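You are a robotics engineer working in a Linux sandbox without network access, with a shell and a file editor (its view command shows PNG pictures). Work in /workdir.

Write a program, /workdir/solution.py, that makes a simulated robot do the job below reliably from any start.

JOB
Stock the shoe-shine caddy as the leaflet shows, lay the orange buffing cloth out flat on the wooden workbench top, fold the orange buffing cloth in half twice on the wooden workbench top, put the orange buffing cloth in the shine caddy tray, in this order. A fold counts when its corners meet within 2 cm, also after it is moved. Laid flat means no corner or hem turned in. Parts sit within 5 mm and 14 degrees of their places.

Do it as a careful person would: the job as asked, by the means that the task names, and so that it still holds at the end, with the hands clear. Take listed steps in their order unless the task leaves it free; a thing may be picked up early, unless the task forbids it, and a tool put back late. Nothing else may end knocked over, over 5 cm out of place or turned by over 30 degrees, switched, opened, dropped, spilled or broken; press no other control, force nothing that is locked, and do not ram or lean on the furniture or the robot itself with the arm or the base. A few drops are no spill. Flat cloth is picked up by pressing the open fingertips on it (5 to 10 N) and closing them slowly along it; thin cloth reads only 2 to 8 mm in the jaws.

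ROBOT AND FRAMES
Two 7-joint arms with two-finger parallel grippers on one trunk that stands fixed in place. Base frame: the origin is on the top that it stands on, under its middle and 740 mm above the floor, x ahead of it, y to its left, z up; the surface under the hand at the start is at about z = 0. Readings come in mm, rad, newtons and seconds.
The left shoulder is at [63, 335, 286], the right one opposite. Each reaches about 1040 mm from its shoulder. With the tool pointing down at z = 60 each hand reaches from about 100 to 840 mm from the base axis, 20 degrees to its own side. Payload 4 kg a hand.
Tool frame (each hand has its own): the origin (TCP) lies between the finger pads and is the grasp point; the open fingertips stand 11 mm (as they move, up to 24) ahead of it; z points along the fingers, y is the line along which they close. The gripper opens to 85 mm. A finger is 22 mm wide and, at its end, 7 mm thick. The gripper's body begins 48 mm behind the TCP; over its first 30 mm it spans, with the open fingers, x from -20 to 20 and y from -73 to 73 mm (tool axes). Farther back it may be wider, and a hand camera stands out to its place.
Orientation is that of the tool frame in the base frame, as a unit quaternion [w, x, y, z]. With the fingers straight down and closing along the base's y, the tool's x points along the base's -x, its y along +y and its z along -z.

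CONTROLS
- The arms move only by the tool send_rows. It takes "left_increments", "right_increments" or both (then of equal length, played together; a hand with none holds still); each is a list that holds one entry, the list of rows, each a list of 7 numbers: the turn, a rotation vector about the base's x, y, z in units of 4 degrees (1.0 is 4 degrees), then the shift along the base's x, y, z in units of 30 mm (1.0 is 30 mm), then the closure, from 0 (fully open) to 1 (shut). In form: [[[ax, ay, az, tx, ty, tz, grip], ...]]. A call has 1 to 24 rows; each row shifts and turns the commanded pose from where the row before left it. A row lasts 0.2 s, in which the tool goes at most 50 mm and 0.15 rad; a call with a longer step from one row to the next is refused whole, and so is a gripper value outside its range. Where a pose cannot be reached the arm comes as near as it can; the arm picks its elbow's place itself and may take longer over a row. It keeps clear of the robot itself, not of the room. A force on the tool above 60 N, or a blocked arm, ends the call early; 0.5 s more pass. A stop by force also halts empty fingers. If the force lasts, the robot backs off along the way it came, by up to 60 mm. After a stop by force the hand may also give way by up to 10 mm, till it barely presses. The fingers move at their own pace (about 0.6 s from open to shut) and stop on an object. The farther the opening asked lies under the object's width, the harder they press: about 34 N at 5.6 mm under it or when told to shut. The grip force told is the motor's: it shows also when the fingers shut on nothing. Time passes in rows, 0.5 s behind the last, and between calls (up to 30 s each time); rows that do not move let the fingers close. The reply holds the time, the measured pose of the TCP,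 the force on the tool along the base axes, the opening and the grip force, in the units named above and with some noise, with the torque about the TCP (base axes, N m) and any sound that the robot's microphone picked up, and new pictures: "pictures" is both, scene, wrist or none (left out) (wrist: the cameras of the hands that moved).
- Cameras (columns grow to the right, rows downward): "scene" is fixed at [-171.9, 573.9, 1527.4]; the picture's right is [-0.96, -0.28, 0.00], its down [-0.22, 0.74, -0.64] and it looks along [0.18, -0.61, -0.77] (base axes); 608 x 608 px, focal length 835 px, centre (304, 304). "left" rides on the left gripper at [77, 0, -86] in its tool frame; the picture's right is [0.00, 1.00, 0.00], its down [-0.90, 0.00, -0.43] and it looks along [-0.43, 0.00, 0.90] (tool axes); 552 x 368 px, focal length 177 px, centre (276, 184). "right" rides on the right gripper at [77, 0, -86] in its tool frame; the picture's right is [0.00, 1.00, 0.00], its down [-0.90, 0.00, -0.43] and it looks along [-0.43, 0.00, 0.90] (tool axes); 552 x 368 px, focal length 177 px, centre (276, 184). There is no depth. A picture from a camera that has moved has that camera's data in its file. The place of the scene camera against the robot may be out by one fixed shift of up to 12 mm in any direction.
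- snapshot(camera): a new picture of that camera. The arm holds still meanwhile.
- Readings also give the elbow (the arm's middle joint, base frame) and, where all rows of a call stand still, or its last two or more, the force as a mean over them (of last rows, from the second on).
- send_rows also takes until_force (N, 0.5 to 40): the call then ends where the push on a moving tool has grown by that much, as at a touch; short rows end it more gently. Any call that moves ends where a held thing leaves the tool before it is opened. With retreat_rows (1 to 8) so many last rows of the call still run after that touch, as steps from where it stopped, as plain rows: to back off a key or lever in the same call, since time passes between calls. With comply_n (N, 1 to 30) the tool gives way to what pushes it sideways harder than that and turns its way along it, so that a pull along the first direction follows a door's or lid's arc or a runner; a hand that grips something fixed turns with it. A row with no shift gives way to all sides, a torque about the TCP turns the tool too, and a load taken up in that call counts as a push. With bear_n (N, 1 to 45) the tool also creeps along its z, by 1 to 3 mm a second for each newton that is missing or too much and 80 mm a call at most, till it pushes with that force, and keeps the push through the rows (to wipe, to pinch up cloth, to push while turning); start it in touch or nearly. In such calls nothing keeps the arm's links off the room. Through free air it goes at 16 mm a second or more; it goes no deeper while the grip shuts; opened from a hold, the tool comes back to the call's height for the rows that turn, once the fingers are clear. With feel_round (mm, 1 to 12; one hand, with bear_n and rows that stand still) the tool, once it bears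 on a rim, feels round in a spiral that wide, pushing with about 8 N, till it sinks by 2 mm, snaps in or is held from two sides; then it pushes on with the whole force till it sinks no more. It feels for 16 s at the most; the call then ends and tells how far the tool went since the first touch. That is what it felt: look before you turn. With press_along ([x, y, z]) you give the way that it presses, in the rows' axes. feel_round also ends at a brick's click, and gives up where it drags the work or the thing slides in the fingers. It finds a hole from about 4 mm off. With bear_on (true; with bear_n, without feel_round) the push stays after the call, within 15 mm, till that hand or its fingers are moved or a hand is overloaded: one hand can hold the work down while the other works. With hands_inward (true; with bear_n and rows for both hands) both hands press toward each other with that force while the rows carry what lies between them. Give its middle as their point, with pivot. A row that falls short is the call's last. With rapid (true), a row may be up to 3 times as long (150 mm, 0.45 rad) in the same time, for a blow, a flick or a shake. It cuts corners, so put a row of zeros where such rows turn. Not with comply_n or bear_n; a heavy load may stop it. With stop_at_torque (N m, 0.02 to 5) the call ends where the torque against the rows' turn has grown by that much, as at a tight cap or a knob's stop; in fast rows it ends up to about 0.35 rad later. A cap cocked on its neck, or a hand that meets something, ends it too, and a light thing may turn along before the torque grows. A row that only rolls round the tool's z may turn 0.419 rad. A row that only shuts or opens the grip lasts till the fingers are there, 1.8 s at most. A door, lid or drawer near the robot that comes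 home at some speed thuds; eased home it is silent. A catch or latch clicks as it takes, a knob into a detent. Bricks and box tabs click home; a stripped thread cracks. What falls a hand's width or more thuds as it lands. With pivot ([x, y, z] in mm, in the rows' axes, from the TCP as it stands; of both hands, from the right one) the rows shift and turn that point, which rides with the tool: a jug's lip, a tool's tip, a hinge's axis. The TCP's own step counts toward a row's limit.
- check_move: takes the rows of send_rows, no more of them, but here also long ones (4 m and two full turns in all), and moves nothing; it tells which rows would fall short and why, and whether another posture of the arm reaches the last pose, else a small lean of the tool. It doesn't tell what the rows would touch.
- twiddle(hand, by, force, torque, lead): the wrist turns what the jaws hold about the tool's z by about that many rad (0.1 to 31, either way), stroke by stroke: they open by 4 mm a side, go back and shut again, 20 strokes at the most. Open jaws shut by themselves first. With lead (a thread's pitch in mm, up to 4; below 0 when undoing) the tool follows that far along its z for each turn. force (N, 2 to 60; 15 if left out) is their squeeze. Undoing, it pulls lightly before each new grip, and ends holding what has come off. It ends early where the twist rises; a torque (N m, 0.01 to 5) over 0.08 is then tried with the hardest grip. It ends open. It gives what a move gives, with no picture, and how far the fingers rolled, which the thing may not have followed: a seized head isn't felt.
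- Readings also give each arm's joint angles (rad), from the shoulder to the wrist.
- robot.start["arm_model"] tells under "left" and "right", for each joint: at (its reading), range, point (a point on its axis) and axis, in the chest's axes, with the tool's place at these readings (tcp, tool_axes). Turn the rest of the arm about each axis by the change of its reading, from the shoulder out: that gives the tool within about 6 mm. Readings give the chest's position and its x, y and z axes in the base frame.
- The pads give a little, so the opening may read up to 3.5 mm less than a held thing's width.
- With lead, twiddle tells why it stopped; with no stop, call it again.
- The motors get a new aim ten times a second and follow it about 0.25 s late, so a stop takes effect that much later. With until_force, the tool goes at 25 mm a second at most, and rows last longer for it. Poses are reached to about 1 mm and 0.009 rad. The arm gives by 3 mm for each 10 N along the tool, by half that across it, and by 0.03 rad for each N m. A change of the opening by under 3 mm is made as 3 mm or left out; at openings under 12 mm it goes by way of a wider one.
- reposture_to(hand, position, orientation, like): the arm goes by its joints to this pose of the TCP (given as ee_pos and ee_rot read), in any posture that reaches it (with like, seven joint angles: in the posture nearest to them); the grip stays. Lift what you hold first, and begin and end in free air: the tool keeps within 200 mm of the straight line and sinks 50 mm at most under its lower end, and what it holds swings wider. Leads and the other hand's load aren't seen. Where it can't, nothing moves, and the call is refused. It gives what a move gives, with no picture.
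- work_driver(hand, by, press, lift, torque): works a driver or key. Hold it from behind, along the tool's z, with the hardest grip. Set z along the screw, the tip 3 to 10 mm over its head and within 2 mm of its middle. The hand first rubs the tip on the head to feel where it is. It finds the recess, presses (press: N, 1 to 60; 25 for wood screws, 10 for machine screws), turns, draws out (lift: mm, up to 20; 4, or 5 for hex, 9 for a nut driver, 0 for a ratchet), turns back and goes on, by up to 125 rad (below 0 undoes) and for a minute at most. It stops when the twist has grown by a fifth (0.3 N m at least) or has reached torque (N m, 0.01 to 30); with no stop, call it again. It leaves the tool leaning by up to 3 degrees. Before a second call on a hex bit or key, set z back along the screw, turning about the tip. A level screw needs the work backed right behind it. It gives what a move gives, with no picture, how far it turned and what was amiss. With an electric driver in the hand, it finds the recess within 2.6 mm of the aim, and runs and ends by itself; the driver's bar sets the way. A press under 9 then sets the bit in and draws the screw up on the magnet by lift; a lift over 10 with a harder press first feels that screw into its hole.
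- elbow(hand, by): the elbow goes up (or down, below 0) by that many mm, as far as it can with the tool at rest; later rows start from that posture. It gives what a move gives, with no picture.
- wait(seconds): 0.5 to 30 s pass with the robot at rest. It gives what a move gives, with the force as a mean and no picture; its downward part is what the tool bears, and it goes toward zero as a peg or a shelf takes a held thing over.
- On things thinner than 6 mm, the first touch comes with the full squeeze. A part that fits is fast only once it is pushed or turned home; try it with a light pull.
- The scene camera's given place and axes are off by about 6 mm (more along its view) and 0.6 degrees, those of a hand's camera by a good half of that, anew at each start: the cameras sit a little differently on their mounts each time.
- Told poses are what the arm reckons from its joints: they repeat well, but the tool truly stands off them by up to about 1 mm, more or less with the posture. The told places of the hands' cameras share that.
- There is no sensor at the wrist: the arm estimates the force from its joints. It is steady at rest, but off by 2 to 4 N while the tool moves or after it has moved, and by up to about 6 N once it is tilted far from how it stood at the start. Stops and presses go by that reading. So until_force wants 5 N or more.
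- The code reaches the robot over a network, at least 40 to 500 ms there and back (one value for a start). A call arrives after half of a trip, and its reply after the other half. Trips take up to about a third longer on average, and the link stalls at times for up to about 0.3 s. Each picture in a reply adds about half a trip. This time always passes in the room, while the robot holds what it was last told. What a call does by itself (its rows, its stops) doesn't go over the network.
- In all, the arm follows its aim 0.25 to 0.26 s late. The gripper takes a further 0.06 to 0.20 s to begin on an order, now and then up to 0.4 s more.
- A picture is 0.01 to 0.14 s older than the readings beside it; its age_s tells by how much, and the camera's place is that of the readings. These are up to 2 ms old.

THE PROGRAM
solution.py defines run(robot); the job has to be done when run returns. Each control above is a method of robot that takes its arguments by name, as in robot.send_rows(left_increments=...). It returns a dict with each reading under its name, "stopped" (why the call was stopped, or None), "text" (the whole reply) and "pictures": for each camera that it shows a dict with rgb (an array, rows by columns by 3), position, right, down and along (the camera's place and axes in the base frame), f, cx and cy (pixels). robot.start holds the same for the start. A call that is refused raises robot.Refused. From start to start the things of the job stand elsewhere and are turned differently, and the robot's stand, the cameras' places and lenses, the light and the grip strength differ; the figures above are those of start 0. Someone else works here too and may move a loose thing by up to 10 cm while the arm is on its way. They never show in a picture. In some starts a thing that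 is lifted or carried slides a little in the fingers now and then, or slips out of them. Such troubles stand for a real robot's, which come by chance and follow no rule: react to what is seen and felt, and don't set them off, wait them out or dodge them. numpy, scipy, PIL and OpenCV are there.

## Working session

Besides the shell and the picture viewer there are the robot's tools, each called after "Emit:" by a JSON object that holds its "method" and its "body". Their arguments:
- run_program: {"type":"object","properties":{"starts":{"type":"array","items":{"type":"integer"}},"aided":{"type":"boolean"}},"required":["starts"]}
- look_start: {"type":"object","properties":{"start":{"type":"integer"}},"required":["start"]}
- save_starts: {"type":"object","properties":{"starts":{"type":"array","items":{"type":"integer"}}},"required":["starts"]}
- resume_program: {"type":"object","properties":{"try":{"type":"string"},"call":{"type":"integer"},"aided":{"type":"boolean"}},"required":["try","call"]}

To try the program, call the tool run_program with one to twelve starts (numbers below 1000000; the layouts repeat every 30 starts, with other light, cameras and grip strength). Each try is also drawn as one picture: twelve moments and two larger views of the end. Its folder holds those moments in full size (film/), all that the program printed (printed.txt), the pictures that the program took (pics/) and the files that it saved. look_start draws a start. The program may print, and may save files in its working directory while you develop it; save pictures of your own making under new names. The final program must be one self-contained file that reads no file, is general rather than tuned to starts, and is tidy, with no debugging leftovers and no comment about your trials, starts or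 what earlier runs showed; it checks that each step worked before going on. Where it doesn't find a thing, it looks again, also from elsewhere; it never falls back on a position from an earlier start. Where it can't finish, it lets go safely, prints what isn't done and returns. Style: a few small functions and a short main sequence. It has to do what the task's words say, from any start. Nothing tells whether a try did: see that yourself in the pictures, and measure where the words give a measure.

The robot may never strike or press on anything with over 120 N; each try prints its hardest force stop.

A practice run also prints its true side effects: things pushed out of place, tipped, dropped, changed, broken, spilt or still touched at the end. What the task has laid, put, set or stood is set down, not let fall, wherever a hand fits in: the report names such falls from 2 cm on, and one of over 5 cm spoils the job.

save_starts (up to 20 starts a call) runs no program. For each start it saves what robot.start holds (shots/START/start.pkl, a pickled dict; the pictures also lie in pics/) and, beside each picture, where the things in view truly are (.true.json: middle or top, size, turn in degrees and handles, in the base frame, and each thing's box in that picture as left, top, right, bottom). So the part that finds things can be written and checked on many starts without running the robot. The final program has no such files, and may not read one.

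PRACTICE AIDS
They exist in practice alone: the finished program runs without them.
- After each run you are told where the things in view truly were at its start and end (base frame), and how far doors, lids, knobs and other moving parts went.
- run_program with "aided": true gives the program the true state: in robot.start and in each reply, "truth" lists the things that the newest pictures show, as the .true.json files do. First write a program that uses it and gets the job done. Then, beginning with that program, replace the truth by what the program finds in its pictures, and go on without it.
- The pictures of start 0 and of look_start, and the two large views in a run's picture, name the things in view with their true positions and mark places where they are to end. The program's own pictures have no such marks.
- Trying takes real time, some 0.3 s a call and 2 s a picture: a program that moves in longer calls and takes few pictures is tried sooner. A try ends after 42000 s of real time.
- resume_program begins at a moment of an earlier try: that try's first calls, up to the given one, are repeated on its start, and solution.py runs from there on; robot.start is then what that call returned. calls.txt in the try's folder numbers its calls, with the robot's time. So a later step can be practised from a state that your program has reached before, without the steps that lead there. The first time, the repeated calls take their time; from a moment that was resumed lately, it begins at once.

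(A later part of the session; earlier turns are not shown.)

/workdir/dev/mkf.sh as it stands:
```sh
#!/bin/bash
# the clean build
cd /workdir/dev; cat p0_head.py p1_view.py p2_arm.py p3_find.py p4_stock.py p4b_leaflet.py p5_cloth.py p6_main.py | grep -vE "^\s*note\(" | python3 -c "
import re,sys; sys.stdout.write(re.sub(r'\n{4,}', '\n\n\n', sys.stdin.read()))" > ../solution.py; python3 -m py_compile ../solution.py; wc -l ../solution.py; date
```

```bash
cd /workdir; cat dev/p5_cloth.py
```

```text
# ---------------------------------------------------------------- seeing the cloth

SHORT, LONG = 294.0, 315.0
CLOTH = (SHORT * LONG) ** 0.5
SHARP = 9.5  # a corner of which more than this is missing from the outline is turned in
RAISED = 11.0  # a corner that stands higher than this is curled
HEAP = 0.28  # cloth that covers less than this share of its full size is a heap
PATIENCE = 9000  # seconds after which no new try at the cloth is begun
FOUR_LAYERS = 3.6  # the shut fingers read more than this on four layers, and less on three


def cloth_outline(view, bench):
    """The largest orange patch on the bench or in the tray, as evenly spaced points that run anticlockwise round it."""
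    image = ((view.tones - bench.wood) @ np.float32([1, 0.6, 0, 0])) * view.free
    for z in (3, 24):
        orange = cv2.GaussianBlur(view.at(image, PLAN.points + UP * (z - 3)), (0, 0), 0.6) * bench.top
        mask = largest_patch(ndimage.binary_opening(orange > 0.3, iterations=6))
        if mask.sum() * PLAN.cell ** 2 < 0.05 * CLOTH ** 2:
            return None
        if not in_caddy(bench.caddy, PLAN.points[mask].mean(0)):
            break
    mask = largest_patch(ndimage.binary_opening(orange > (0.42 + z / 150) * np.median(orange[mask]), iterations=2))
    contour = max(cv2.findContours(mask.astype(np.uint8), cv2.RETR_EXTERNAL, cv2.CHAIN_APPROX_NONE)[0], key=len)
    ring = PLAN.place(ndimage.gaussian_filter1d(contour[:, 0].astype(float), 1.0, axis=0, mode='wrap'))
    run = np.r_[0, np.cumsum(np.linalg.norm(np.roll(ring, -1, 0) - ring, axis=1))]
    even = np.arange(0, run[-1], 2.0)
    ring = np.stack([np.interp(even, run[:-1], ring[:, k], period=run[-1]) for k in range(3)], 1)
    return ring if area_of(ring) > 0 else ring[::-1]


def area_of(ring):
    return np.cross(ring, np.roll(ring, -1, 0))[:, 2].sum() / 2


def tips_of(ring):
    """The outline's points that stick out: the index of each, its inward bearing and its odds of being a corner."""
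    def opening(near, far):
        ahead, behind = np.roll(ring, -far, 0) - np.roll(ring, -near, 0), np.roll(ring, far, 0) - np.roll(ring, near, 0)
        return np.arctan2(np.cross(ahead, behind)[:, 2], dot(ahead, behind)) % (2 * np.pi), ahead

    sharp, (wide, ahead) = opening(0, 12)[0], opening(4, 16)
    odds = 2.5 - 1.6 * np.maximum(sharp, 1.6) + 0.3 * np.exp(-((wide - np.pi / 2) / 0.4) ** 2)
    picks = np.flatnonzero((sharp == ndimage.minimum_filter1d(sharp, 21, mode='wrap')) & (sharp < max(2.6, sharp.min() + 0.1)))
    return [(k, bearing(ahead[k]) + wide[k] / 2, odds[k]) for k in picks]


def hem_odds(ring, first, last):
    """The log odds that two tips are the corners of one hem: best if they are sharp and a long straight edge joins them."""
    edge = min((np.roll(ring, -i, 0)[:(j - i) % len(ring) + 1] for i, j in permutations((first[0], last[0]))), key=len)
    length, bent = np.linalg.norm(edge[-1] - edge[0]), np.ptp(edge @ np.cross(UP, unit(edge[-1] - edge[0])))
    return first[2] + last[2] + min(length, 290) / 80 - max(length - LONG - 3, 0) / 10 - 0.9 * np.log(bent + 3) - 9 * (length < 160)


def side_of(ring, a, b, reach):
    """The straight line, as a point and a direction, that the outline follows from near a to near b."""
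    way = unit(b - a)
    share, off = (ring - a) @ way / np.linalg.norm(b - a), (ring - a) @ np.cross(UP, way)
    near = ring[(abs(off) < reach) & (abs(share - 0.5) < 0.42)]
    if len(near) < 15:
        return a, way
    return near.mean(0), np.linalg.svd(near - near.mean(0), full_matrices=False)[2][0]


class Sheet:
    """The cloth's outline, with the four-sided figure that fits it and how far the two differ.

    If it was seen there before, its corners keep their order and their heights.
    """

    def __init__(self, ring, before=None):
        corners = np.array([at_height(p, 3) for p in cv2.boxPoints(cv2.minAreaRect(ring[:, :2].astype(np.float32)))])
        corners = corners if area_of(corners) > 0 else corners[::-1]
        for reach in (30, 14, 8):
            sides = [side_of(ring, corners[k - 1], corners[k], reach) for k in range(4)]
            corners = np.array([p + d * np.cross(q - p, e)[2] / (np.cross(d, e)[2] + 1e-9)
                                for (p, d), (q, e) in zip(sides, sides[1:] + sides[:1])])
        if before:
            corners = np.roll(corners, -np.linalg.norm(corners - before.corners[0], axis=1).argmin(), 0)
        edges, self.heights = np.roll(corners, -1, 0) - corners, before.heights if before else np.zeros(4)
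        self.ring, self.corners, self.middle = ring, corners, ring.mean(0)
        self.share, self.sides = area_of(ring) / CLOTH ** 2, np.linalg.norm(edges, axis=1)
        self.blunt = np.linalg.norm(ring - corners[:, None], axis=-1).min(1)
        off = abs(np.cross(unit(edges), ring[:, None] - corners)[..., 2])
        self.ragged = np.array([off[off.argmin(1) == k, k].max(initial=0) for k in range(4)])
        self.lacking = self.short_of([SHORT, LONG])
        self.flaws = self.lacking + 2 * np.maximum(self.ragged - 7, 0)

    def short_of(self, size):
        return min((np.tile(pair, 2) - self.sides for pair in permutations(size)), key=np.linalg.norm)

    def fits(self, size, under, over, blunt, ragged):
        """Whether the outline is a rectangle of that size, within these limits."""
        lacking = self.short_of(size)
        return -over < lacking.min() and lacking.max() < under and self.blunt.max() < blunt and self.ragged.max() < ragged

    def is_whole(self, lacking, blunt, ragged):
        return self.fits([SHORT, LONG], lacking, 25, blunt, ragged)

    def is_spread(self):
        return self.share > 0.85 and self.is_whole(55, 38, 38)

    def is_flat(self, leeway):
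        return self.is_whole(10.5 + leeway, 9 + leeway / 8, 9 + leeway / 2)

    def inside(self, k, depth):
        """The point so far within a corner."""
        return self.corners[k] + depth * unit(unit(self.corners[[k - 1, k - 3]] - self.corners[k]).sum(0))

    def side(self, k):
        return self.corners[[k, (k + 1) % 4]]

    def axis(self, way, diagonal=False):
        """The back and the front end of the middle line or diagonal that reaches farthest that way."""
        ends = self.corners if diagonal else (self.corners + np.roll(self.corners, 1, 0)) / 2
        return max(((ends[k - 2], ends[k]) for k in range(4)), key=lambda pair: (pair[1] - pair[0]) @ way)

    def misfit(self, middle, way, diagonal):
        """How far the cloth is from lying there with such an axis."""
        back, front = self.axis(way, diagonal)
        return np.linalg.norm((self.middle - middle)[:2]) + 100 * np.linalg.norm(unit(front - back) - way)

    def length(self, way):
        return np.linalg.norm(np.subtract(*self.axis(way)))


def look_down(hands, bench, point, height):
    """Takes a picture with the right hand's camera that high over the point."""
    left, right = hands
    turns = np.arange(-2, 3) * np.pi / 4
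    rot = turn(LEANS)[:, None] @ pointing(bearing(right.shoulder - point) + turns)
    pos = at_height(point, height) - rot @ [162 - height / 4, 0, -86]
    merit = np.minimum(right.room(pos, rot, OPEN, bench.solids + [left.at_rest()]), 20) * 3
    best = np.unravel_index((merit - 100 * abs(rot[..., 2, 0]) - 20 * abs(rot[..., 2, 1]) - 4 * abs(turns)).argmax(), merit.shape)
    take_places(hands, {right: (pos[best], rot[best])})
    return right.look()


def find_cloth(hands, bench, guess, height=525):
    """Looks down on the cloth from over its middle."""
    others = [bench.middle + bench.frame.axes @ [u, v, 0] for u, v in ((0, 0), (0, -200), (300, -200))]
    for _ in range(6):
        ring = cloth_outline(look_down(hands, bench, guess, height), bench)
        if ring is not None and np.linalg.norm((ring.mean(0) - guess)[:2]) < 70:
            return Sheet(ring)
        if ring is None and not others:
            break
        guess = others.pop(0) if ring is None else ring.mean(0)
    raise Unfinished('the cloth is not to be seen')


def measure_brink(hands, bench):
    """Gives the left hand a resting place well away from the brink, and measures the bench's edge there from close by."""
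    left, brink = hands[0], bench.brink
    rests = [(at_height(left.shoulder + 320 * heading(angle), 430), pointing(angle + 2.17)) for angle in np.radians([-90, -60, -30])]
    left.rest = max(rests, key=lambda rest: 20 * min(left.room(*rest, OPEN, bench.solids), 10) + min(
        np.linalg.norm((rest[0] - place)[:2]) for place in (brink.origin, bench.middle)))
    view, edge = look_down(hands, bench, brink.world([-40, 0, 0]), 420), line([0, -80, 0], [0, 80, 0], 40)
    (by,), _ = fit_edges(lambda x: [view.drawn(placed(edge, brink.axes, brink.world([x[0], 0, 0])))], [0], [20], [view.edges], (9, 4, 2))
    note('brink', bench.caddy.local(brink.world([by, 0, 0])), _)
    bench.brink = Frame(*brink.world([by, 0, 0])[:2], brink.yaw)


# ---------------------------------------------------------------- carrying the cloth

class Pinch:
    """A place to pinch: the point where the ridge comes to stand, its bearing and the opening to start from.

    Slant is the angle between the ridge and the cloth's trail when it is laid; leeway lists other turns that will do.
    With a sweep, one finger stays put and the other comes to it in that direction.
    """

    def __init__(self, point, ridge, gap, slant=np.pi / 2, leeway=(), sweep=0 * UP, level=0):
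        self.point, self.ridge, self.gap = at_height(point, level + 1), ridge, gap
        self.slant, self.turns, self.sweep = slant, np.r_[0, leeway], sweep

    def moved(self, old, new):
        """The same pinch once the cloth has gone from one frame to another."""
        return Pinch(new.world(old.local(self.point)), self.ridge + new.yaw - old.yaw, self.gap, self.slant, self.turns[1:])


class Carry:
    """A way to move the cloth: each hand's poses, from over its pinch, through the pinch, along its track."""

    def __init__(self, merit, *holds):
        self.merit, self.gap = merit, holds[0][1].gap
        self.poses = {hand: (pos, rot) for hand, _, pos, rot in holds}
        self.still = {hand: np.sign(rot[1, :, 1] @ pinch.sweep) for hand, pinch, _, rot in holds}
        self.lane, self.size, self.taut, self.pressed = None, None, False, False

    def at(self, k, up=0.0):
        return {hand: (pos[k] + UP * up, rot[k]) for hand, (pos, rot) in self.poses.items()}

    def rest(self, first):
        return [self.at(k) for k in range(first, len(next(iter(self.poses.values()))[0]))]

    def span(self, k):
        (a, _), (b, _) = self.poses.values()
        return np.linalg.norm(a[k] - b[k])

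    def widen(self, by, first):
        (a, _), (b, _) = self.poses.values()
        step = unit((a - b)[first:] * [1, 1, 0]) * by / 2
        a[first:] += step
        b[first:] -= step


def pinch_poses(hand, pinch, solids):
    """The poses in which the fingertips can stand on the cloth: their yaws, places, axes and merits."""
    turns, halves, pitches = np.array(list(product(pinch.turns, (0, np.pi), np.linspace(-0.6, 0.6, 7)))).T
    yaws = pinch.ridge + turns + halves
    rot = pointing(yaws, pitches)
    pos = pinch.point - pinch.gap / 2 * pinch.sweep - tip_ahead(pinch.gap) * rot[..., 2] + times(11 * abs(np.sin(pitches)) + 1, UP)
    room = np.min([hand.room(pos + UP * up, rot, pinch.gap, solids) for up in (0, 80)], axis=0)
    merit = np.minimum(room, 25) - 50 * abs(pitches) - 25 * abs(turns)
    return [values[room > 6] for values in (yaws, pos, rot, merit)]


def holds_for(hand, pinch, track, solids, other=None):
    """A hand's best ways to pinch and then to follow a track (points, and the cloth's turns and leans there).

    On a track with leans the hand moves as one with the cloth. On others it leans to gain room, also from the other
    hand, whose pinch and track are then given.
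    """
    firm = len(track) > 2
    points, others = (np.r_[[at_height(job[0].point, HOVER)], job[1][0]] for job in ((pinch, track), other or (pinch, track)))
    yaws, pos, rot, merit = pinch_poses(hand, pinch, solids + [hand_over(other[0].point)] if other and not firm else solids)
    if not len(yaws):
        return pos, rot, merit
    wanted = pointing(yaws[:, None] + np.r_[0, track[1]])
    _, rots, room = hand.eased(points, wanted, solids + [hand_over(others[:, None, None])] if other else solids, tip_ahead(0), 20)
    if firm:
        rots[:, 1:] = wanted[:, 1:] = turn(track[2]) @ turn(times(track[1], UP)) @ rot[:, None]
        room = hand.room(points - tip_ahead(0) * rots[..., 2], rots, 20, solids)
    leaning, room = arccos(dot(rots[..., 2], wanted[..., 2])), room.min(1)
    pos, rot = np.insert(points - tip_ahead(0) * rots[..., 2], 1, pos, axis=1), np.insert(rots, 1, rot, axis=1)
    swivel, twist = abs(np.diff(hand.posture(pos, rot)[1][..., [4, 6]], axis=1)).T
    merit = merit + np.minimum(room, 25) - 20 * (leaning.mean(1) + leaning[:, -1]) - 6 * firm * swivel.sum(0)
    merit = np.where((room > 5) & (twist.max(0) < np.pi), merit, -np.inf)
    best = [k for k in np.argsort(-merit) if merit[k] > -np.inf and (firm or merit[k] == merit[yaws == yaws[k]].max())]
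    return pos[best], rot[best], merit[best]


def hand_over(point):
    return Solid(point + UP * 230, [60, 0, 170])


def carries_for(hands, pinches, tracks, solids):
    """The ways in which one hand for each pinch can take it along its track."""
    jobs, found, gap = list(zip(pinches, tracks)), [], pinches[0].gap
    if len(jobs) == 1:
        return [Carry(merit, (hand, pinches[0], pos, rot)) for hand in hands for pos, rot, merit in zip(
            *holds_for(hand, *jobs[0], solids + [other.at_rest() for other in hands if other is not hand]))]
    for first, second in (hands, hands[::-1]):
        if unit(first.shoulder - second.shoulder) @ unit(tracks[0][0][-1] - tracks[1][0][-1]) < -0.3:
            continue
        a = holds_for(first, *jobs[0], solids, jobs[1])
        b = holds_for(second, *jobs[1], solids, jobs[0]) if len(a[2]) else a
        if len(b[2]):
            room = apart(first.balls(a[0][:, None], a[1][:, None], gap), second.balls(b[0], b[1], gap)).min(-1)
            merit = a[2][:, None] + b[2] + 0.6 * np.minimum(room, 70)
            i, j = np.unravel_index(np.where(room > 15, merit, -np.inf).argmax(), merit.shape)
            if room[i, j] > 15:
                found.append(Carry(merit[i, j], (first, pinches[0], a[0][i], a[1][i]), (second, pinches[1], b[0][j], b[1][j])))
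    return found


def touches_for(hands, pinches, solids):
    return carries_for(hands, pinches, [(pinch.point[None] + 60 * UP, [0]) for pinch in pinches], solids)


def lanes_on(bench, ahead, turns, shifts=(0, -50, 50)):
    """Places to lay cloth, as (merit, frame): it is drawn in along the frame's x and its held edge ends at the origin."""
    return [(-abs(by) / 5, Frame(*(bench.middle + ahead * heading(yaw) + by * bench.frame.axes[:, 1])[:2], yaw))
            for yaw in bench.frame.yaw + np.radians(turns) for by in shifts]
< truncated lines 277-547 >
... others)


def look_again(hands, bench, sheet):
    return Sheet(find_cloth(hands, bench, sheet.middle).ring, sheet)


def tend_corners(hands, bench, sheet, suspects):
    """Looks at these corners from low down, uncurls those that stand up and unrolls those that are turned under."""
    tucked = sheet.blunt > SHARP
    for count, limit in enumerate(RAISED + np.array([-2.5, -2, -1, 0, np.inf])):
        sheet.heights[suspects] = [tip_height(hands, bench, sheet, k) for k in suspects]
        rise(hands, bench.solids)
        suspects, tucked = [k for k in suspects if sheet.heights[k] > limit or tucked[k]], [False] * 4
        for k in suspects:
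            if sheet.heights[k] > limit:
                uncurl(hands, bench, sheet, k, short=count % 2 and sheet.blunt[k] < 14)
            else:
                unroll(hands, bench, sheet, k)
        sheet = look_again(hands, bench, sheet) if suspects else sheet
        note('tend', sheet, suspects, limit)
        if not suspects or not sheet.is_spread():
            break
    return sheet


def tug_hems(hands, bench, sheet, leeway):
    """Tugs the hems that are short or ragged, the worst first, for as long as that helps."""
    stubborn = []
    for _ in range(6):
        sides = [k for k in np.argsort(-sheet.flaws) if sheet.flaws[k] > 8 and not is_near(sheet.side(k).mean(0), stubborn)]
        if not sides or len(stubborn) + sheet.is_flat(leeway) > 1 or not sheet.is_whole(60, 15, 26):
            break
        tug(hands, bench, *sheet.side(sides[0]))
        before, sheet = sheet, look_again(hands, bench, sheet)
        note('flat', sheet, 't')
        if before.flaws.sum() - sheet.flaws.sum() < max(4, before.flaws[sides[0]] / 4):
            stubborn.append(before.side(sides[0]).mean(0))
    return sheet


def smooth(hands, bench, sheet, leeway):
    """Sees to the corners and the hems of a cloth that lies nearly flat; once more if little is left to do."""
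    sheet = tug_hems(hands, bench, tend_corners(hands, bench, sheet, np.arange(4)), leeway)
    if sheet.is_whole(22, 18, 16) and not sheet.is_flat(leeway):
        sheet = tug_hems(hands, bench, tend_corners(hands, bench, sheet, np.flatnonzero(sheet.blunt > SHARP)), leeway)
    return sheet


class Spreading:
    """What the tries at spreading the cloth have come to so far."""

    def __init__(self, sheet):
        self.held, self.shares, self.heaps = [], [sheet.share], sheet.share < HEAP
        self.stalls = self.misses = self.slips = 0

    def stalled(self):
        return any(len(self.shares) > n and max(self.shares[-n:]) < min(self.shares[-n - 1] + 0.06, limit)
                   for n, limit in ((3, 0.65), (5, 0.8), (8, 0.85)))

    def next_carry(self, hands, bench, sheet):
        """A heap, or cloth that stays doubled, is drawn out. A corner or hem that stays turned under is flipped to the top."""
        job, deeper, stalled = (hands, bench, sheet, self.held), 7 * (self.slips % 3), self.stalled()
        flip = self.misses > 3 or stalled and sheet.share > 0.55 and self.stalls % 2 == 0
        return (flip and get_ready(hands, spreads(*job, deeper, keep=True, flip=True))
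                or not (self.heaps or stalled) and get_ready(hands, spreads(*job, deeper, keep=self.misses == 2))
                or get_ready(hands, drags(*job, top_only=self.heaps % 5 > 2 or stalled)))

    def record(self, carry, done, sheet):
        self.held = [pos for pos, _ in carry.at(-1 if done else 1).values()]
        self.stalls += self.stalled()
        self.shares = self.shares * (carry.taut and not self.stalled()) + [sheet.share]
        self.heaps, self.slips = (self.heaps + 1) * (sheet.share < HEAP), (self.slips + 1) * (not done)
        self.misses = (self.misses + done * (2 if sheet.blunt.max() > 13 else 1)) * (carry.pressed and sheet.share > 0.83)


def flatten(hands, bench, sheet):
    """Spreads and smooths the cloth till its outline is that of the whole square, with some leeway for creases that last."""
    spreading, smoothings = Spreading(sheet), 0
    while hands[1].time < PATIENCE:
        carry = spreading.next_carry(hands, bench, sheet)
        require(carry, 'no edge of the cloth is within reach')
        done = lay_down(carry)
        rise(hands, bench.solids)
        sheet = find_cloth(hands, bench, carry.lane.world([-CLOTH / 2, 0, 0]) if done else sheet.middle)
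        note('flat', sheet, ('Fs'[carry.pressed] if carry.taut else 'dD'[carry.gap == 36]) + 'x' * (not done))
        if done and sheet.is_spread():
            leeway, smoothings = np.clip(smoothings - 3, 0, 12), smoothings + 1
            sheet = smooth(hands, bench, sheet, leeway)
            if sheet.is_flat(leeway) and sheet.heights.max() < RAISED + leeway / 2:
                return sheet
        spreading.record(carry, done, sheet)
    raise Unfinished('the cloth does not lie flat')


def fold_once(hands, bench, sheet):
    """Lifts the cloth by the ends of a middle line and lays it down doubled. Returns the strip and the way its hems face.

    The half with the flatter corners goes underneath, since those end on the outside of the packet.
    """
    lanes = [(merit - 40 * abs(lane.axes[:, 0] @ bench.brink.axes[:, 0]), lane) for merit, lane in lanes_on(bench, 75, range(0, 360, 30), (0, -60, -110))]
    carries = []
    for k, roll in product(range(4), (0.4, 0.2, 0)):
        ends = sheet.side(k).mean(0), sheet.side(k - 2).mean(0)
        pinches = [Pinch(end + 14 * unit(other - end), bearing(other - end), 40) for end, other in permutations(ends)]
        for carry in carries_to(lanes, hands, pinches, trailing((sheet.sides[k] - 40) / 2 + 11, 12, roll), bench):
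            carry.merit += 200 * roll - 4 * sheet.heights[[k, k - 1]].max(initial=5)
            carry.size = (SHORT / 2, LONG) if sheet.sides[[k, k - 2]].mean() < sheet.sides.mean() else (LONG / 2, SHORT)
            carries.append(carry)
    carry = get_ready(hands, carries)
    require(carry and lay_down(carry), 'the cloth did not stay in hand for its first fold')
    rise(hands, bench.solids)
    strip = find_cloth(hands, bench, carry.lane.world([-65, 0, 0]))
    note('f1', strip, carry.lane)
    require(strip.fits(carry.size, 11.5, 9, 10, 10), 'the corners of the first fold do not meet')
    return strip, -carry.lane.axes[:, 0]


# ---------------------------------------------------------------- at the bench's edge

# Rows of the fingertips' place and the hand's roll.
TAKING = [(110, 0, 230, 0.55), (90, 0, 100, 1.0), (60, 0, 4, 1.4), (-18, 0, 4, 1.4)]
FOLDING = [(2, 0, 4, 1.4), (0, 0, 14, 1.15), (-10, 0, 30, 0.8), (-45, 0, 66, 0.2), (-68, 0, 84, -0.05), (-96, 0, 84, -0.3),
           (-124, 0, 54, -0.65), (-150, 0, 29, -0.8)]
LIFTING = [(-8, 0, 50, 0.9), (-55, 0, 160, 0.4), (-110, 0, 330, 0)]
STOWING = [(-290, -50, 365, 0.3), (-255, -48, 275, 0.4), (-200, -30, 210, 0.55), (-110, -8, 125, 0.75), (-30, 0, 62, 0.85),
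           (0, 0, 47, 0.85)]


def slides(hands, bench, middle, out, ahead, stations):
    """The ways to press on folded cloth, so far ahead of its middle, and slide it through stations by the brink.

    A station is a place for the middle and a turn.
    """
    pinch = Pinch(middle + ahead * out, bearing(out) + np.pi / 2, 70, level=4)
    stations = [(*bench.brink.local(middle)[:2], 0)] + stations
    x, y, turns = np.concatenate([np.linspace(a, b, 4)[1:] for a, b in zip(stations, stations[1:])]).T
    points = bench.brink.world(np.c_[x, y, 0 * x + pinch.point[2]]) + ahead * heading(bearing(out) + turns)
    return carries_for(hands, [pinch], [(points, turns, 0 * points)], bench.solids)


def slide(hands, bench, middle, out, ways):
    """Slides folded cloth on the first of these ways that an arm can follow. Returns where it should then lie and point."""
    for ahead, stations in ways:
        carry = get_ready(hands, slides(hands, bench, middle, out, ahead, stations))
        if carry:
            break
    require(carry, 'the folded cloth is out of reach')
    ((hand, (pos, rot)),), (x, y, angle) = carry.poses.items(), stations[-1]
    if press_on(carry, 7):
        for place, axes in zip(pos[2:], rot[2:]):
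            move({hand: (at_height(place, hand.pos[2]), axes)}, step=14, angle=0.06, bear_n=6)
    shift([hand], 30 * UP, step=10)
    rise(hands, bench.solids)
    return bench.brink.world([x, y, 0]), turn(angle * UP) @ out


def bring_to_brink(hands, bench, sheet, out, overhang, diagonal=False):
    """Turns and slides folded cloth till the side or corner that points that way overhangs the bench's edge.

    It is drawn there by its front part, since cloth rucks up ahead of the fingers.
    Returns the frame in which to grip it, the cloth's length behind the grip and its length in the grip.
    """
    brink, length = bench.brink, 0
    for attempt in range(7):
        back, front = sheet.axis(out, diagonal)
        out, length = unit(front - back), np.linalg.norm(front - back) if brink.local(front)[0] < 0 or not length else length
        angle, (x, y, _) = wrapped(brink.yaw - bearing(out)), brink.local(back + length * out)
        if abs(angle) < 0.1 and abs(x - overhang) < 5 and abs(y) < 8 + attempt:
            require(diagonal or sheet.blunt.max() < 15 and sheet.ragged.max() < 12, 'the folded cloth has rucked up')
            return Frame(*(back + (length + 4 - x) * out)[:2], bearing(out)), length + 4 - x, x - 4
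        middle = back + length / 2 * out
        halt, ahead = max(brink.local(middle)[0], -200 - length / 2), 50 * (not diagonal and x < overhang - 5)
        lined_up = abs(angle) < 0.4 and (diagonal or abs(y) < 45)
        ways = [(by, [(halt, 0, angle), (overhang - length / 2, 0, angle)]) for by in (ahead, 0) if lined_up]
        ways += [(0, [(min(halt, limit), 0, share * angle)]) for share in (1, 0.5) for limit in (-180, -260, -340)]
        moved, turned = slide(hands, bench, middle, out, ways)
        sheet = find_cloth(hands, bench, moved, 180 + length)
        out = turned if sheet.misfit(moved, turned, diagonal) < sheet.misfit(middle, out, diagonal) + 25 else out
        note('slid', sheet, brink)
    raise Unfinished('the folded cloth does not slide to the edge of the bench')


def rolled(frame, rows, facing, pitch=0.0):
    """The poses for rows of the fingertips' place in the frame and of the roll that points them back along its x."""
    rows = np.array(rows, float)
    rots = turn(times(rows[:, 3], frame.axes[:, 1])) @ pointing(frame.yaw + facing * np.pi / 2, pitch)
    return list(zip(frame.world(rows[:, :3]) - tip_ahead(0) * rots[..., 2], rots))


def close_upward(hand):
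    """Closes the fingers loosely so that the lower tip rises straight up, behind any cloth that droops over it."""
    gaps, lower = np.linspace(OPEN, 18, 12)[1:], -np.sign(hand.rot[2, 1]) * hand.rot[:, 1]
    tips = times(tip_ahead(gaps) - tip_ahead(OPEN), hand.rot[:, 2]) + times((gaps - OPEN) / 2, lower)
    return send({hand: [(hand.pos - at_height(tip, 0), hand.rot) for tip in tips]}, {hand: gaps})


def take_by_faces(hand, ways, solids):
    """Grips the cloth that overhangs the bench, on the easiest of these ways that the arm can follow, and goes that way."""
    hand.opening = OPEN
    for way in sorted(ways, key=lambda way: -ease_of(hand, way, solids))[:5]:
        if swing(hand, *way[0]) and can_move(*({hand: pose} for pose in way[1:])):
            shut, *onward = way[len(TAKING):]
            held = follow(hand, way[1:len(TAKING) - 1], step=20) and follow(hand, way[len(TAKING) - 1:len(TAKING)], step=20)
            held = held and close_upward(hand) and follow(hand, [shut], angle=0.06) and grip([hand], 0, 3) and holds_cloth(hand)
            note('at', 'grip', CTX['bench'].brink)
            return held and follow(hand, onward, step=20, angle=0.06) and holds_cloth(hand)
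    return False


def slip_out(hand, solids):
    grip([hand], 16, 3)
    shift([hand], -45 * hand.rot[:, 2], step=8)
    rise([hand], solids)


def fold_again(hands, bench, strip, hems):
    """Takes one end of the strip at the bench's edge and lays it on the other. Returns the packet and the way its loose corners face."""
    right, hem_side = hands[1], np.sign(hems @ bench.brink.axes[:, 1] + 0.01)
    frame, behind, depth = bring_to_brink(hands, bench, strip, hem_side * np.cross(hems, UP), 25)
    rows = np.add(TAKING + FOLDING + [(depth - behind - 7, 2 * hem_side, 15, -0.8)], [0, 12 * hem_side, 0, 0])
    pitches = np.where(rows[:, 2] > 80, 0.03, 0.015)  # the wrist has to lean clear of its own shoulder
    ways = [rolled(frame, rows, facing, size * side * pitches) for size, side, facing in product(range(1, 12), (1, -1), (1, -1))]
    require(take_by_faces(right, ways, bench.solids), 'the second fold did not come off')
    note('at', 'f2', bench.brink)
    slip_out(right, bench.solids)
    packet = find_cloth(hands, bench, frame.world([75 - behind, 0, 0]), 400)
    note('f2', packet, bench.brink)
    miss = 2 * packet.length(frame.axes[:, 0]) - strip.length(np.cross(hems, UP))
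    require(-16 < miss < 12 and packet.fits([SHORT / 2, LONG / 2], 18, 10, 12, 11), 'the corners of the second fold do not meet')
    return packet, frame.axes @ [-1, hem_side, 0]


def stow(hands, bench, packet, tips):
    """Takes the four loose corners together at the bench's edge, and trails the packet into the tray along a diagonal.

    Unless it goes in upside down, the fingers shut at the slope at which they lay it, or the upper layers would land short.
    """
    look_for_caddy(hands[1], bench)
    right, tray = hands[1], bench.caddy.world(TRAY)
    frame, behind, depth = bring_to_brink(hands, bench, packet, tips, 32, diagonal=True)
    lanes = [Frame(*(tray + (behind - depth) / 2 * heading(yaw))[:2], yaw) for yaw in bench.caddy.yaw + np.radians([135, 45, -135, -45])]
    down, facing = max(((rolled(lane, STOWING, facing), facing) for lane in lanes for facing in (1, -1)),
                       key=lambda way: ease_of(right, way[0], bench.solids))
    ways = [rolled(frame, TAKING + [(1, 0, 7, 0.8)] + LIFTING, facing), rolled(frame, TAKING + FOLDING[:2] + LIFTING, -facing)]
    require(take_by_faces(right, ways, bench.solids) and right.gap > FOUR_LAYERS, 'the four corners did not come up together')
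    halfway = right.shoulder + 300 * heading(np.mean([bearing(pos - right.shoulder) for pos in (right.pos, down[0][0])]))
    require(swing(right, at_height(halfway, 370), right.way((right.pos, right.rot), down[0], [0.5])[0][1]) and swing(right, *down[0])
            and follow(right, [down[1]] * 8, step=20) and right.gap > FOUR_LAYERS, 'the folded cloth did not get to the tray')
    note('at', 'hang', lanes[0])
    follow(right, down[2:], step=16)
    note('at', 'laid', lanes[0])
    slip_out(right, bench.solids)
    packet = find_cloth(hands, bench, tray, 400)
    note('f3', packet, lanes[0])
    inside = abs(bench.caddy.local(packet.ring) - TRAY)[:, :2].max() < 108
    require(inside and packet.fits([SHORT / 2, LONG / 2], 22, 11, 14, 12), 'the cloth does not lie neatly in the tray')
```

```bash
cd /workdir; sed -n 277,548p dev/p5_cloth.py
```

```text
def trailing(hang, drop, roll=0.0):
    """The way that lays hanging cloth out flat, as rows of place along the lane, height and roll of the hands.

    The hem touches down at a glancing angle. Rolling the fingers back keeps the lower layers from landing short.
    """
    return np.array([[-hang - 90, hang + 14, roll], [-0.95 * hang - 15, 0.92 * hang - 6, roll], [-0.5 * hang - 15, 0.45 * hang, roll],
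                     [-25, 28, roll], [0, drop, roll]])


def tracks_to(lane, pinches, laying):
    """How the pinches, the left one first, lift the cloth and lay it in the lane; and how far it swings."""
    leans = times(np.r_[0, 0, laying[0, 2] / 2, laying[:, 2]], lane.axes[:, 1])
    laying, left, right = lane.world(laying[:, [0, 2, 1]] * [1, 0, 1]), pinches[0].point, pinches[-1].point
    middle, over, high = at_height((left + right) / 2, 0), at_height(laying[0], 0), UP * (laying[0, 2] + 10)
    centres = np.r_[[middle + 40 * UP, middle + high, (middle + over) / 2 + high], laying]
    shares, tracks = np.interp(np.arange(len(centres)), [1, 3], [0, 1]), []
    swung = wrapped(lane.yaw + np.pi / 2 - bearing(left - right)) if len(pinches) == 2 else 0
    for side, pinch in zip((1, -1), pinches):
        turned = swung + wrapped(lane.yaw + np.pi + side * pinch.slant - pinch.ridge - swung)
        across = np.linalg.norm(left - right) * heading(lane.yaw + np.pi / 2 + (shares - 1) * swung)
        tracks.append((centres + side * across / 2, shares * turned, leans)[:2 + leans.any()])
    return tracks, swung


def carries_to(lanes, hands, pinches, laying, bench):
    """The ways to lay the cloth in these lanes. Of two pinches, the first ends on the left."""
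    found = []
    for merit, lane in lanes if all(bench.brink.local(pinch.point)[0] < -30 for pinch in pinches) else []:
        tracks, swung = tracks_to(lane, pinches, laying)
        for carry in carries_for(hands, pinches, tracks, bench.solids) if abs(swung) < (1.2 if laying[0, 2] else 2.2) else []:
            carry.merit, carry.lane = carry.merit + merit - 8 * abs(tracks[0][1][-1]), lane
            found.append(carry)
    return found


def get_ready(hands, carries):
    """Takes the hands over the pinches of the best carry that the arms can follow, and returns it."""
    for carry in sorted(carries, key=lambda carry: -carry.merit)[:8]:
        if take_places(hands, carry.at(0)) and can_move(*carry.rest(1)):
            return carry
    return None


def holds_cloth(hand):
    return hand.opening == 0 and 0.6 < hand.gap < 25


def press_on(carry, force=8):
    """Sets the fingertips on the cloth. Returns whether they got there."""
    for hand in carry.poses:
        hand.opening = carry.gap
    return move(carry.at(1, up=80), carry.at(1, up=25), carry.at(1, up=10), carry.at(1, up=4)) and grip(list(carry.poses), carry.gap, rows=4, bear_n=force)


def stroke(carry, opening, force, roll=0 * UP, onward=0 * UP, outward=0):
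    """Opens or shuts fingers that press on the cloth.

    Meanwhile a hand may roll about the fingertip that stays put, or two hands may go onward and away from each other.
    """
    paths, gaps, middle = {}, {}, np.mean([hand.pos for hand in carry.poses], axis=0)
    for hand, still in carry.still.items():
        shares = np.linspace(0, 1, int(abs(opening - hand.opening) / 6) + 2)[1:]
        gaps[hand] = hand.opening + shares * (opening - hand.opening)
        aside = times(shares, still * (hand.opening - opening) / 2 * hand.rot[:, 1] + onward + outward * unit(at_height(hand.pos - middle, 0)))
        ahead = times(np.maximum(tip_ahead(hand.opening) - tip_ahead(gaps[hand]), 0), hand.rot[:, 2])
        pivot = hand.pos + hand.rot @ [0, -still * hand.opening / 2, tip_ahead(hand.opening)]
        paths[hand] = [(pivot + by @ (pos - pivot), by @ hand.rot) for pos, by in zip(hand.pos + aside + ahead, turn(times(shares, roll)))]
    return send(paths, gaps, bear_n=force)


def lift_off(hands):
    """Lifts fingertips that have stroked the cloth apart. They come back a little, since stretched cloth clings to them."""
    shift(hands, 7 * UP, step=4)
    middle, opening, shares = np.mean([hand.pos for hand in hands], axis=0), hands[0].opening, np.linspace(0.2, 1, 5)
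    gaps = np.maximum(opening - 22 * shares, min(opening, 34))
    send({hand: [(hand.pos + UP * (5 * share + tip_ahead(gap) - tip_ahead(opening)) + 14 * share * (not opening) * unit(middle - hand.pos),
                  hand.rot) for share, gap in zip(shares, gaps)] for hand in hands}, {hand: gaps for hand in hands})
    shift(hands, 24 * UP, step=8)


def pinch_up(carry):
    """Presses the open fingertips on the cloth, shuts them and lifts a little. Returns whether each hand has a fold of it.

    At the two ends of a hem the hands close in meanwhile, or they would draw the cloth from under each other.
    """
    inward = 17 * (carry.taut and carry.span(1) > 228)
    if press_on(carry):
        stroke(carry, 0, 8, outward=-inward)
        shift(carry.poses, UP * 15, step=10)
    if carry.taut:
        carry.widen(-2 * inward, 2)
        carry.widen(min(230 - carry.span(5), 0), 3)
    note('carry', carry)
    return all(holds_cloth(hand) and hand.gap > 1.4 for hand in carry.poses)


def tauten(carry):
    """Draws the hands apart till the cloth between them is straight, and widens the rest of the carry to match."""
    a, b = carry.poses
    way, before, slack = unit((a.pos - b.pos) * [1, 1, 0]), a.force - b.force, 300 - carry.span(5)
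    move({a: (a.pos + way * slack / 2, a.rot), b: (b.pos - way * slack / 2, b.rot)}, step=2.5, until_force=7)
    pull = max(0.0, (before - a.force + b.force) @ way / 2)
    carry.widen((a.pos - b.pos) @ way - carry.span(5) - 0.6 * pull, 5)


def stroke_open(carry):
    """Presses the pinches down and opens them outward, which smooths their ridges. Returns whether that was done."""
    hands, (onward, outward) = list(carry.poses), (20, 17) if carry.taut else (0, 0)
    return (move(carry.at(-1, up=-6)) and grip(hands, 0, rows=4, bear_n=6)
            and stroke(carry, carry.gap + 8, 6, onward=onward * carry.lane.axes[:, 0], outward=outward))


def lay_down(carry):
    """Pinches the cloth, lifts it, lets it come to rest, lays it and lets go. Returns whether it stayed in hand."""
    hands = list(carry.poses)
    done = pinch_up(carry) and move(*carry.rest(2)[:4], step=28)
    for hand in hands * done:
        hand.raise_elbow()
    if done and carry.taut:
        tauten(carry)
    done = done and move(*[carry.at(5)] * 6)
    note('hang', carry)
    done = done and move(*carry.rest(6), step=16)
    if not done and any(holds_cloth(hand) and hand.pos[2] > 70 for hand in hands):
        move(*carry.rest(2)[-2:], step=24)
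    note('laid', carry)
    if done and carry.pressed and stroke_open(carry):
        lift_off(hands)
    else:
        grip(hands, 36, 3)
        shift(hands, UP * 36, step=12)
    note('open', carry)
    return done


# ---------------------------------------------------------------- spreading, folding and putting away

def corner_pinches(sheet, pair, flip, deeper):
    """Pinches on two tips of the outline, first the one that is to end on the left."""
    a, b = (Pinch(sheet.ring[k] + (28 + deeper) * heading(inward), inward, 48 + 1.5 * deeper, np.pi / 4 + flip * np.pi / 2, (-0.5, 0.5))
            for k, inward, _ in pair)
    return (b, a) if (np.cross(a.point - b.point, heading(a.ridge) + heading(b.ridge))[2] > 0) == flip else (a, b)


def spreads(hands, bench, sheet, held, deeper, keep=False, flip=False):
    """The ways to hang the cloth up by two likely corners and lay it out, perhaps flipped.

    Corners that are turned in are left to hang, since a pinch would crease them for good; so are those last held, unless
    they are to be kept. If the best two are out of reach, places are preferred that bring them within it.
    """
    def worth(pair):
        again, sound = (sum(is_near(sheet.ring[tip[0]], points) for tip in pair) for points in (held, sheet.corners[sheet.blunt < SHARP]))
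        return 100 * (hem_odds(sheet.ring, *pair) + sound * (sheet.share > 0.85) + (0.15 if keep else -0.3) * again ** 2)

    found, wanted = [], None
    path = np.array([[-400, 303, 0], [-170, 208, 0], [-75, 110, 0], [-20, 30, 0], [0, 22 if flip else 14, 0.0]])
    for pair in sorted(combinations(tips_of(sheet.ring), 2), key=worth, reverse=True)[:4]:
        if worth(pair) < -170 or found and worth(pair) + 150 < max(carry.merit for carry in found):
            break
        (left, right), lanes = corner_pinches(sheet, pair, flip, deeper), lanes_on(bench, 160, (90, -90), (0, -25, 25, -50, 50))
        if wanted and not flip:
            now = Frame(*(left.point + right.point)[:2] / 2, bearing(left.point - right.point) - np.pi / 2)
            slanted = [(merit, lane) for merit, lane in lanes_on(bench, 160, (60, -60, 120, -120), (0, -50))
                       if clearance(lane.world([[45, -165, 5], [45, 165, 5]]), 0, bench.solids) > 0]
            lanes += [(merit + 60, lane) for merit, lane in lanes + slanted
                      if touches_for(hands, [pinch.moved(now, lane) for pinch in wanted], bench.solids)]
        for carry in carries_to(lanes, hands, [left, right], path, bench):
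            carry.merit, carry.taut, carry.pressed = carry.merit + worth(pair), True, not flip
            found.append(carry)
        wanted = wanted or not found and (left, right)
    return found


def drags(hands, bench, sheet, held, top_only):
    """The ways to lift a heap by a likely corner, best the one that trailed farthest, and to trail it out.

    A narrow pinch well within the edges takes only the top one of several layers.
    """
    def worth(tip):
        return 100 * tip[2] + min((np.linalg.norm(sheet.ring[tip[0]] - point) for point in held), default=0) / 2

    (depth, gap), found = (42, 36) if top_only else (29, 48), []
    path = np.array([[-380, 390, 0], [-330, 350, 0], [-200, 200, 0], [-30, 30, 0], [0, 14, 0]])
    for tip in sorted(tips_of(sheet.ring), key=worth, reverse=True)[:4]:
        point = sheet.ring[tip[0]] + depth * heading(tip[1])
        pinch = Pinch(point, tip[1], gap, 0, (-0.8, 0.8), level=18 * in_caddy(bench.caddy, point))
        for carry in carries_to(lanes_on(bench, 160, (90, -90)), hands, [pinch], path, bench):
            carry.merit, carry.pressed = carry.merit + worth(tip), True
            found.append(carry)
    return found


def wipe(hands, bench, start, end, buckle):
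    """Pins the cloth with one fingertip and wipes it out flat with the other, which glides just over it.

    That fingertip then buckles the cloth by drawing it back so far, and lays it out again.
    """
    gap, out = np.linalg.norm(end - start), unit(end - start)
    carry = get_ready(hands, touches_for(hands, [Pinch(start, bearing(out) + np.pi / 2, gap, sweep=-out)], bench.solids))
    if carry:
        (hand, (pos, rot)), = carry.poses.items()
        carry.gap, roll = 14, 0.11 * np.cross(out, UP)
        pin = pos[1] - out * gap / 2 + tip_ahead(gap) * rot[1, :, 2]
        rot[1] = turn(roll) @ rot[1]
        pos[1] = pin + out * carry.gap / 2 - tip_ahead(carry.gap) * rot[1, :, 2]
        note('wipe', end, -out, hand, 0)
        if press_on(carry, 6) and stroke(carry, gap, 6, -roll / 2):
            stroke(carry, gap, 6, -roll / 2)
            grip([hand], gap, rows=3, bear_n=8)
            note('wipe', end, -out, hand, 1)
            stroke(carry, gap - buckle, 8)
            note('wipe', end, -out, hand, 1)
            stroke(carry, gap + 2, 6)
        lift_off([hand])
        note('wipe', end, -out, hand, 2)
    rise(hands, bench.solids)


def unroll(hands, bench, sheet, k):
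    """Draws the cloth back over a corner that is turned under, so that the bench brushes it out."""
    depth = 2 * sheet.blunt[k] + 16
    wipe(hands, bench, sheet.inside(k, depth + 76), sheet.inside(k, depth), min(depth, 56))


def uncurl(hands, bench, sheet, k, short):
    """Wipes out a corner that stands up, and bends it the other way so that it does not spring back.

    A short stroke bends it nearer to its tip.
    """
    depth, end = (np.clip(sheet.blunt[k] + 32, 38, 80), 4) if short else (np.clip(sheet.blunt[k] + 44, 54, 90), 9)
    wipe(hands, bench, sheet.inside(k, depth), sheet.inside(k, end), 2 + end + depth / 5)


def tip_height(hands, bench, sheet, k):
    """How high a corner stands, told by how much farther out it seems to lie when it is seen from low down.

    A broad end is no corner, but cloth that has rolled over it. A dark tip stands steeply, and counts as higher.
    """
    frame = Frame(*sheet.corners[k, :2], bearing(sheet.corners[k] - sheet.middle))
    view = look_from(hands[1], frame.world([-90, 0, 70]), frame.yaw, bench.solids + [hands[0].at_rest()], pitch=0.45)
    strip = frame.world([[(x, y, 3) for y in range(-25, 26)] for x in range(-70, 70)])
    red, yellow, light, _ = cv2.split(view.at((view.tones - bench.wood) * view.free[..., None], strip))
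    orange, green = red - 0.3 * yellow, light - red
    cloth = largest_patch((orange > 0.4 * np.median(orange[:20])) & (light > np.median(light[:20]) - 0.55))
    last, (x, y, _), eye = np.flatnonzero(cloth.any(1)).max(initial=0), frame.local(sheet.ring).T, frame.local(view.eye)
    seeming, true = last - 70, (x - np.maximum(abs(y) - 25, 0)).max()
    height = eye[2] * (seeming - true) / (seeming - eye[0])
    if height < 4 or cloth[last - 12].sum() > 13 + height:
        return 0
    return height + 12 * max(np.median(green[cloth]) - green[last - 7:][cloth[last - 7:]].min(), 0)


def tug(hands, bench, a, b):
    """Presses the shut fingertips on the two ends of a hem and strokes outward, which draws its pleats out."""
    along = unit(b - a)
    for inset in (18, 55, 95):
        spots = [Pinch(corner + inset * np.cross(UP, along) + 24 * way, bearing(way), 0, leeway=np.array([1, -1, 2]) * np.pi / 4)
                 for corner, way in ((a, along), (b, -along))]
        carry = get_ready(hands, touches_for(hands, spots, bench.solids))
        if carry:
            break
    if carry and press_on(carry, 6):
        move({hand: (hand.pos - 16 * heading(spot.ridge), hand.rot) for hand, spot in zip(carry.poses, spots)}, step=3, bear_n=5)
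        lift_off(hands)
    rise(hands, bench.solids)


def is_near(point, others):
    return any(np.linalg.norm(point - other) < 75 for other in others)
```

```bash
cd /workdir; cat dev/p6_main.py; cat dev/b20.py; bash dev/mkf.sh
```

```text
# ---------------------------------------------------------------- the job

def let_go(hands, bench):
    """Sets down cloth that is still in hand, and lifts the hands clear."""
    for hand in hands:
        if holds_cloth(hand) and hand.pos[2] > 120:
            down = pointing(bearing(hand.shoulder - bench.middle))
            travel(hand, hand.eased(at_height(bench.middle, 50), down, bench.solids)[:2], bench.solids, high=True)
        if hand.opening < 16:
            slip_out(hand, bench.solids)
    rise(hands, bench.solids)


def put_cloth_away(hands, bench):
    """Lays the cloth flat, folds it twice and stows it; after a step that fails, it begins again."""
    measure_brink(hands, bench)
    for _ in range(8):
        try:
            sheet = flatten(hands, bench, find_cloth(hands, bench, bench.middle + 220 * bench.brink.axes[:, 0]))
            strip, hems = fold_once(hands, bench, sheet)
            packet, tips = fold_again(hands, bench, strip, hems)
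            return stow(hands, bench, packet, tips)
        except (Unfinished, hands[1].robot.Refused) as trouble:
            let_go(hands, bench)
            require(hands[1].time < PATIENCE, f'{trouble}, and it is not folded and in the tray')
            print(f'Beginning again, since {trouble}.')
    raise Unfinished('the cloth is not folded and in the tray')


def run(robot):
    hands = [Hand(robot, side) for side in ('left', 'right')]
    try:
        bench = survey(hands)
        stock_caddy(hands[1], bench)
        place = bench.leaflet
        try:
            slide_leaflet(hands, bench, Frame(*bench.frame.world([170, 345, 0])[:2], bench.frame.yaw), 50)
            put_cloth_away(hands, bench)
        finally:
            slide_leaflet(hands, bench, place, 20)
        print('The caddy is stocked, and the folded cloth lies in its tray.')
    except (Unfinished, robot.Refused) as trouble:
        print(f'Not done: {trouble}.')
from rp import *
from uv import seq
from multiprocessing import Pool
def work(n):
    V,hands,b=surveyed('072',n); D=seq('072',n); i0=max(j for j,e in enumerate(D) if area_of(e['ring'])/CLOTH**2>.8); vs=[V(V.files.index(e['file'])+1,36) for e in D[i0+1:]]; SS=[Sheet(cloth_outline(v,b)) for v in vs]
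    m=sum(s.sides.max()>220 for s in SS); S0,S1=SS[m-1],SS[m]; out=unit(S0.middle-S1.middle); back,front=S0.axis(out); F=Frame(*back[:2],bearing(front-back))
    _,pos,rot=pickle.load(open('/tmp/peek72.pkl','rb'))[n]['views'][2]; o=F.local(pos+24*rot[:,2])[0]+18; W=[s for s in SS[:m] if b.brink.local(s.axis(out)[1])[0]<0][-1]; L=max(W.length(out),W.length(np.cross(UP,out)))
    X=F.world([[(x,y,5) for x in np.arange(-40,170,.66)] for y in np.arange(-95,95,.66)]); v=vs[m]; im=v.at(v.picture['rgb'],X)[:,:,::-1].copy(); cv2.putText(im,str(n),(3,15),0,.5,(255,255,255),1); im[::6,61]=255
    return im,f'{n} L {L:.0f} grip at {o:.0f} depth {L-o:.0f} seen front {np.linalg.norm(front-back):.0f} packet back {r0(F.local(S1.corners)[np.argsort(F.local(S1.corners)[:,0]),:2])}'
R=Pool(4).map(work,(87,88,90,91,92,93,94,95,96,97)); grid([r[0] for r in R],5,'/tmp/a.png'); print(*[r[1] for r in R],sep='\n')
2036 ../solution.py
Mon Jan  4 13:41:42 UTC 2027
```

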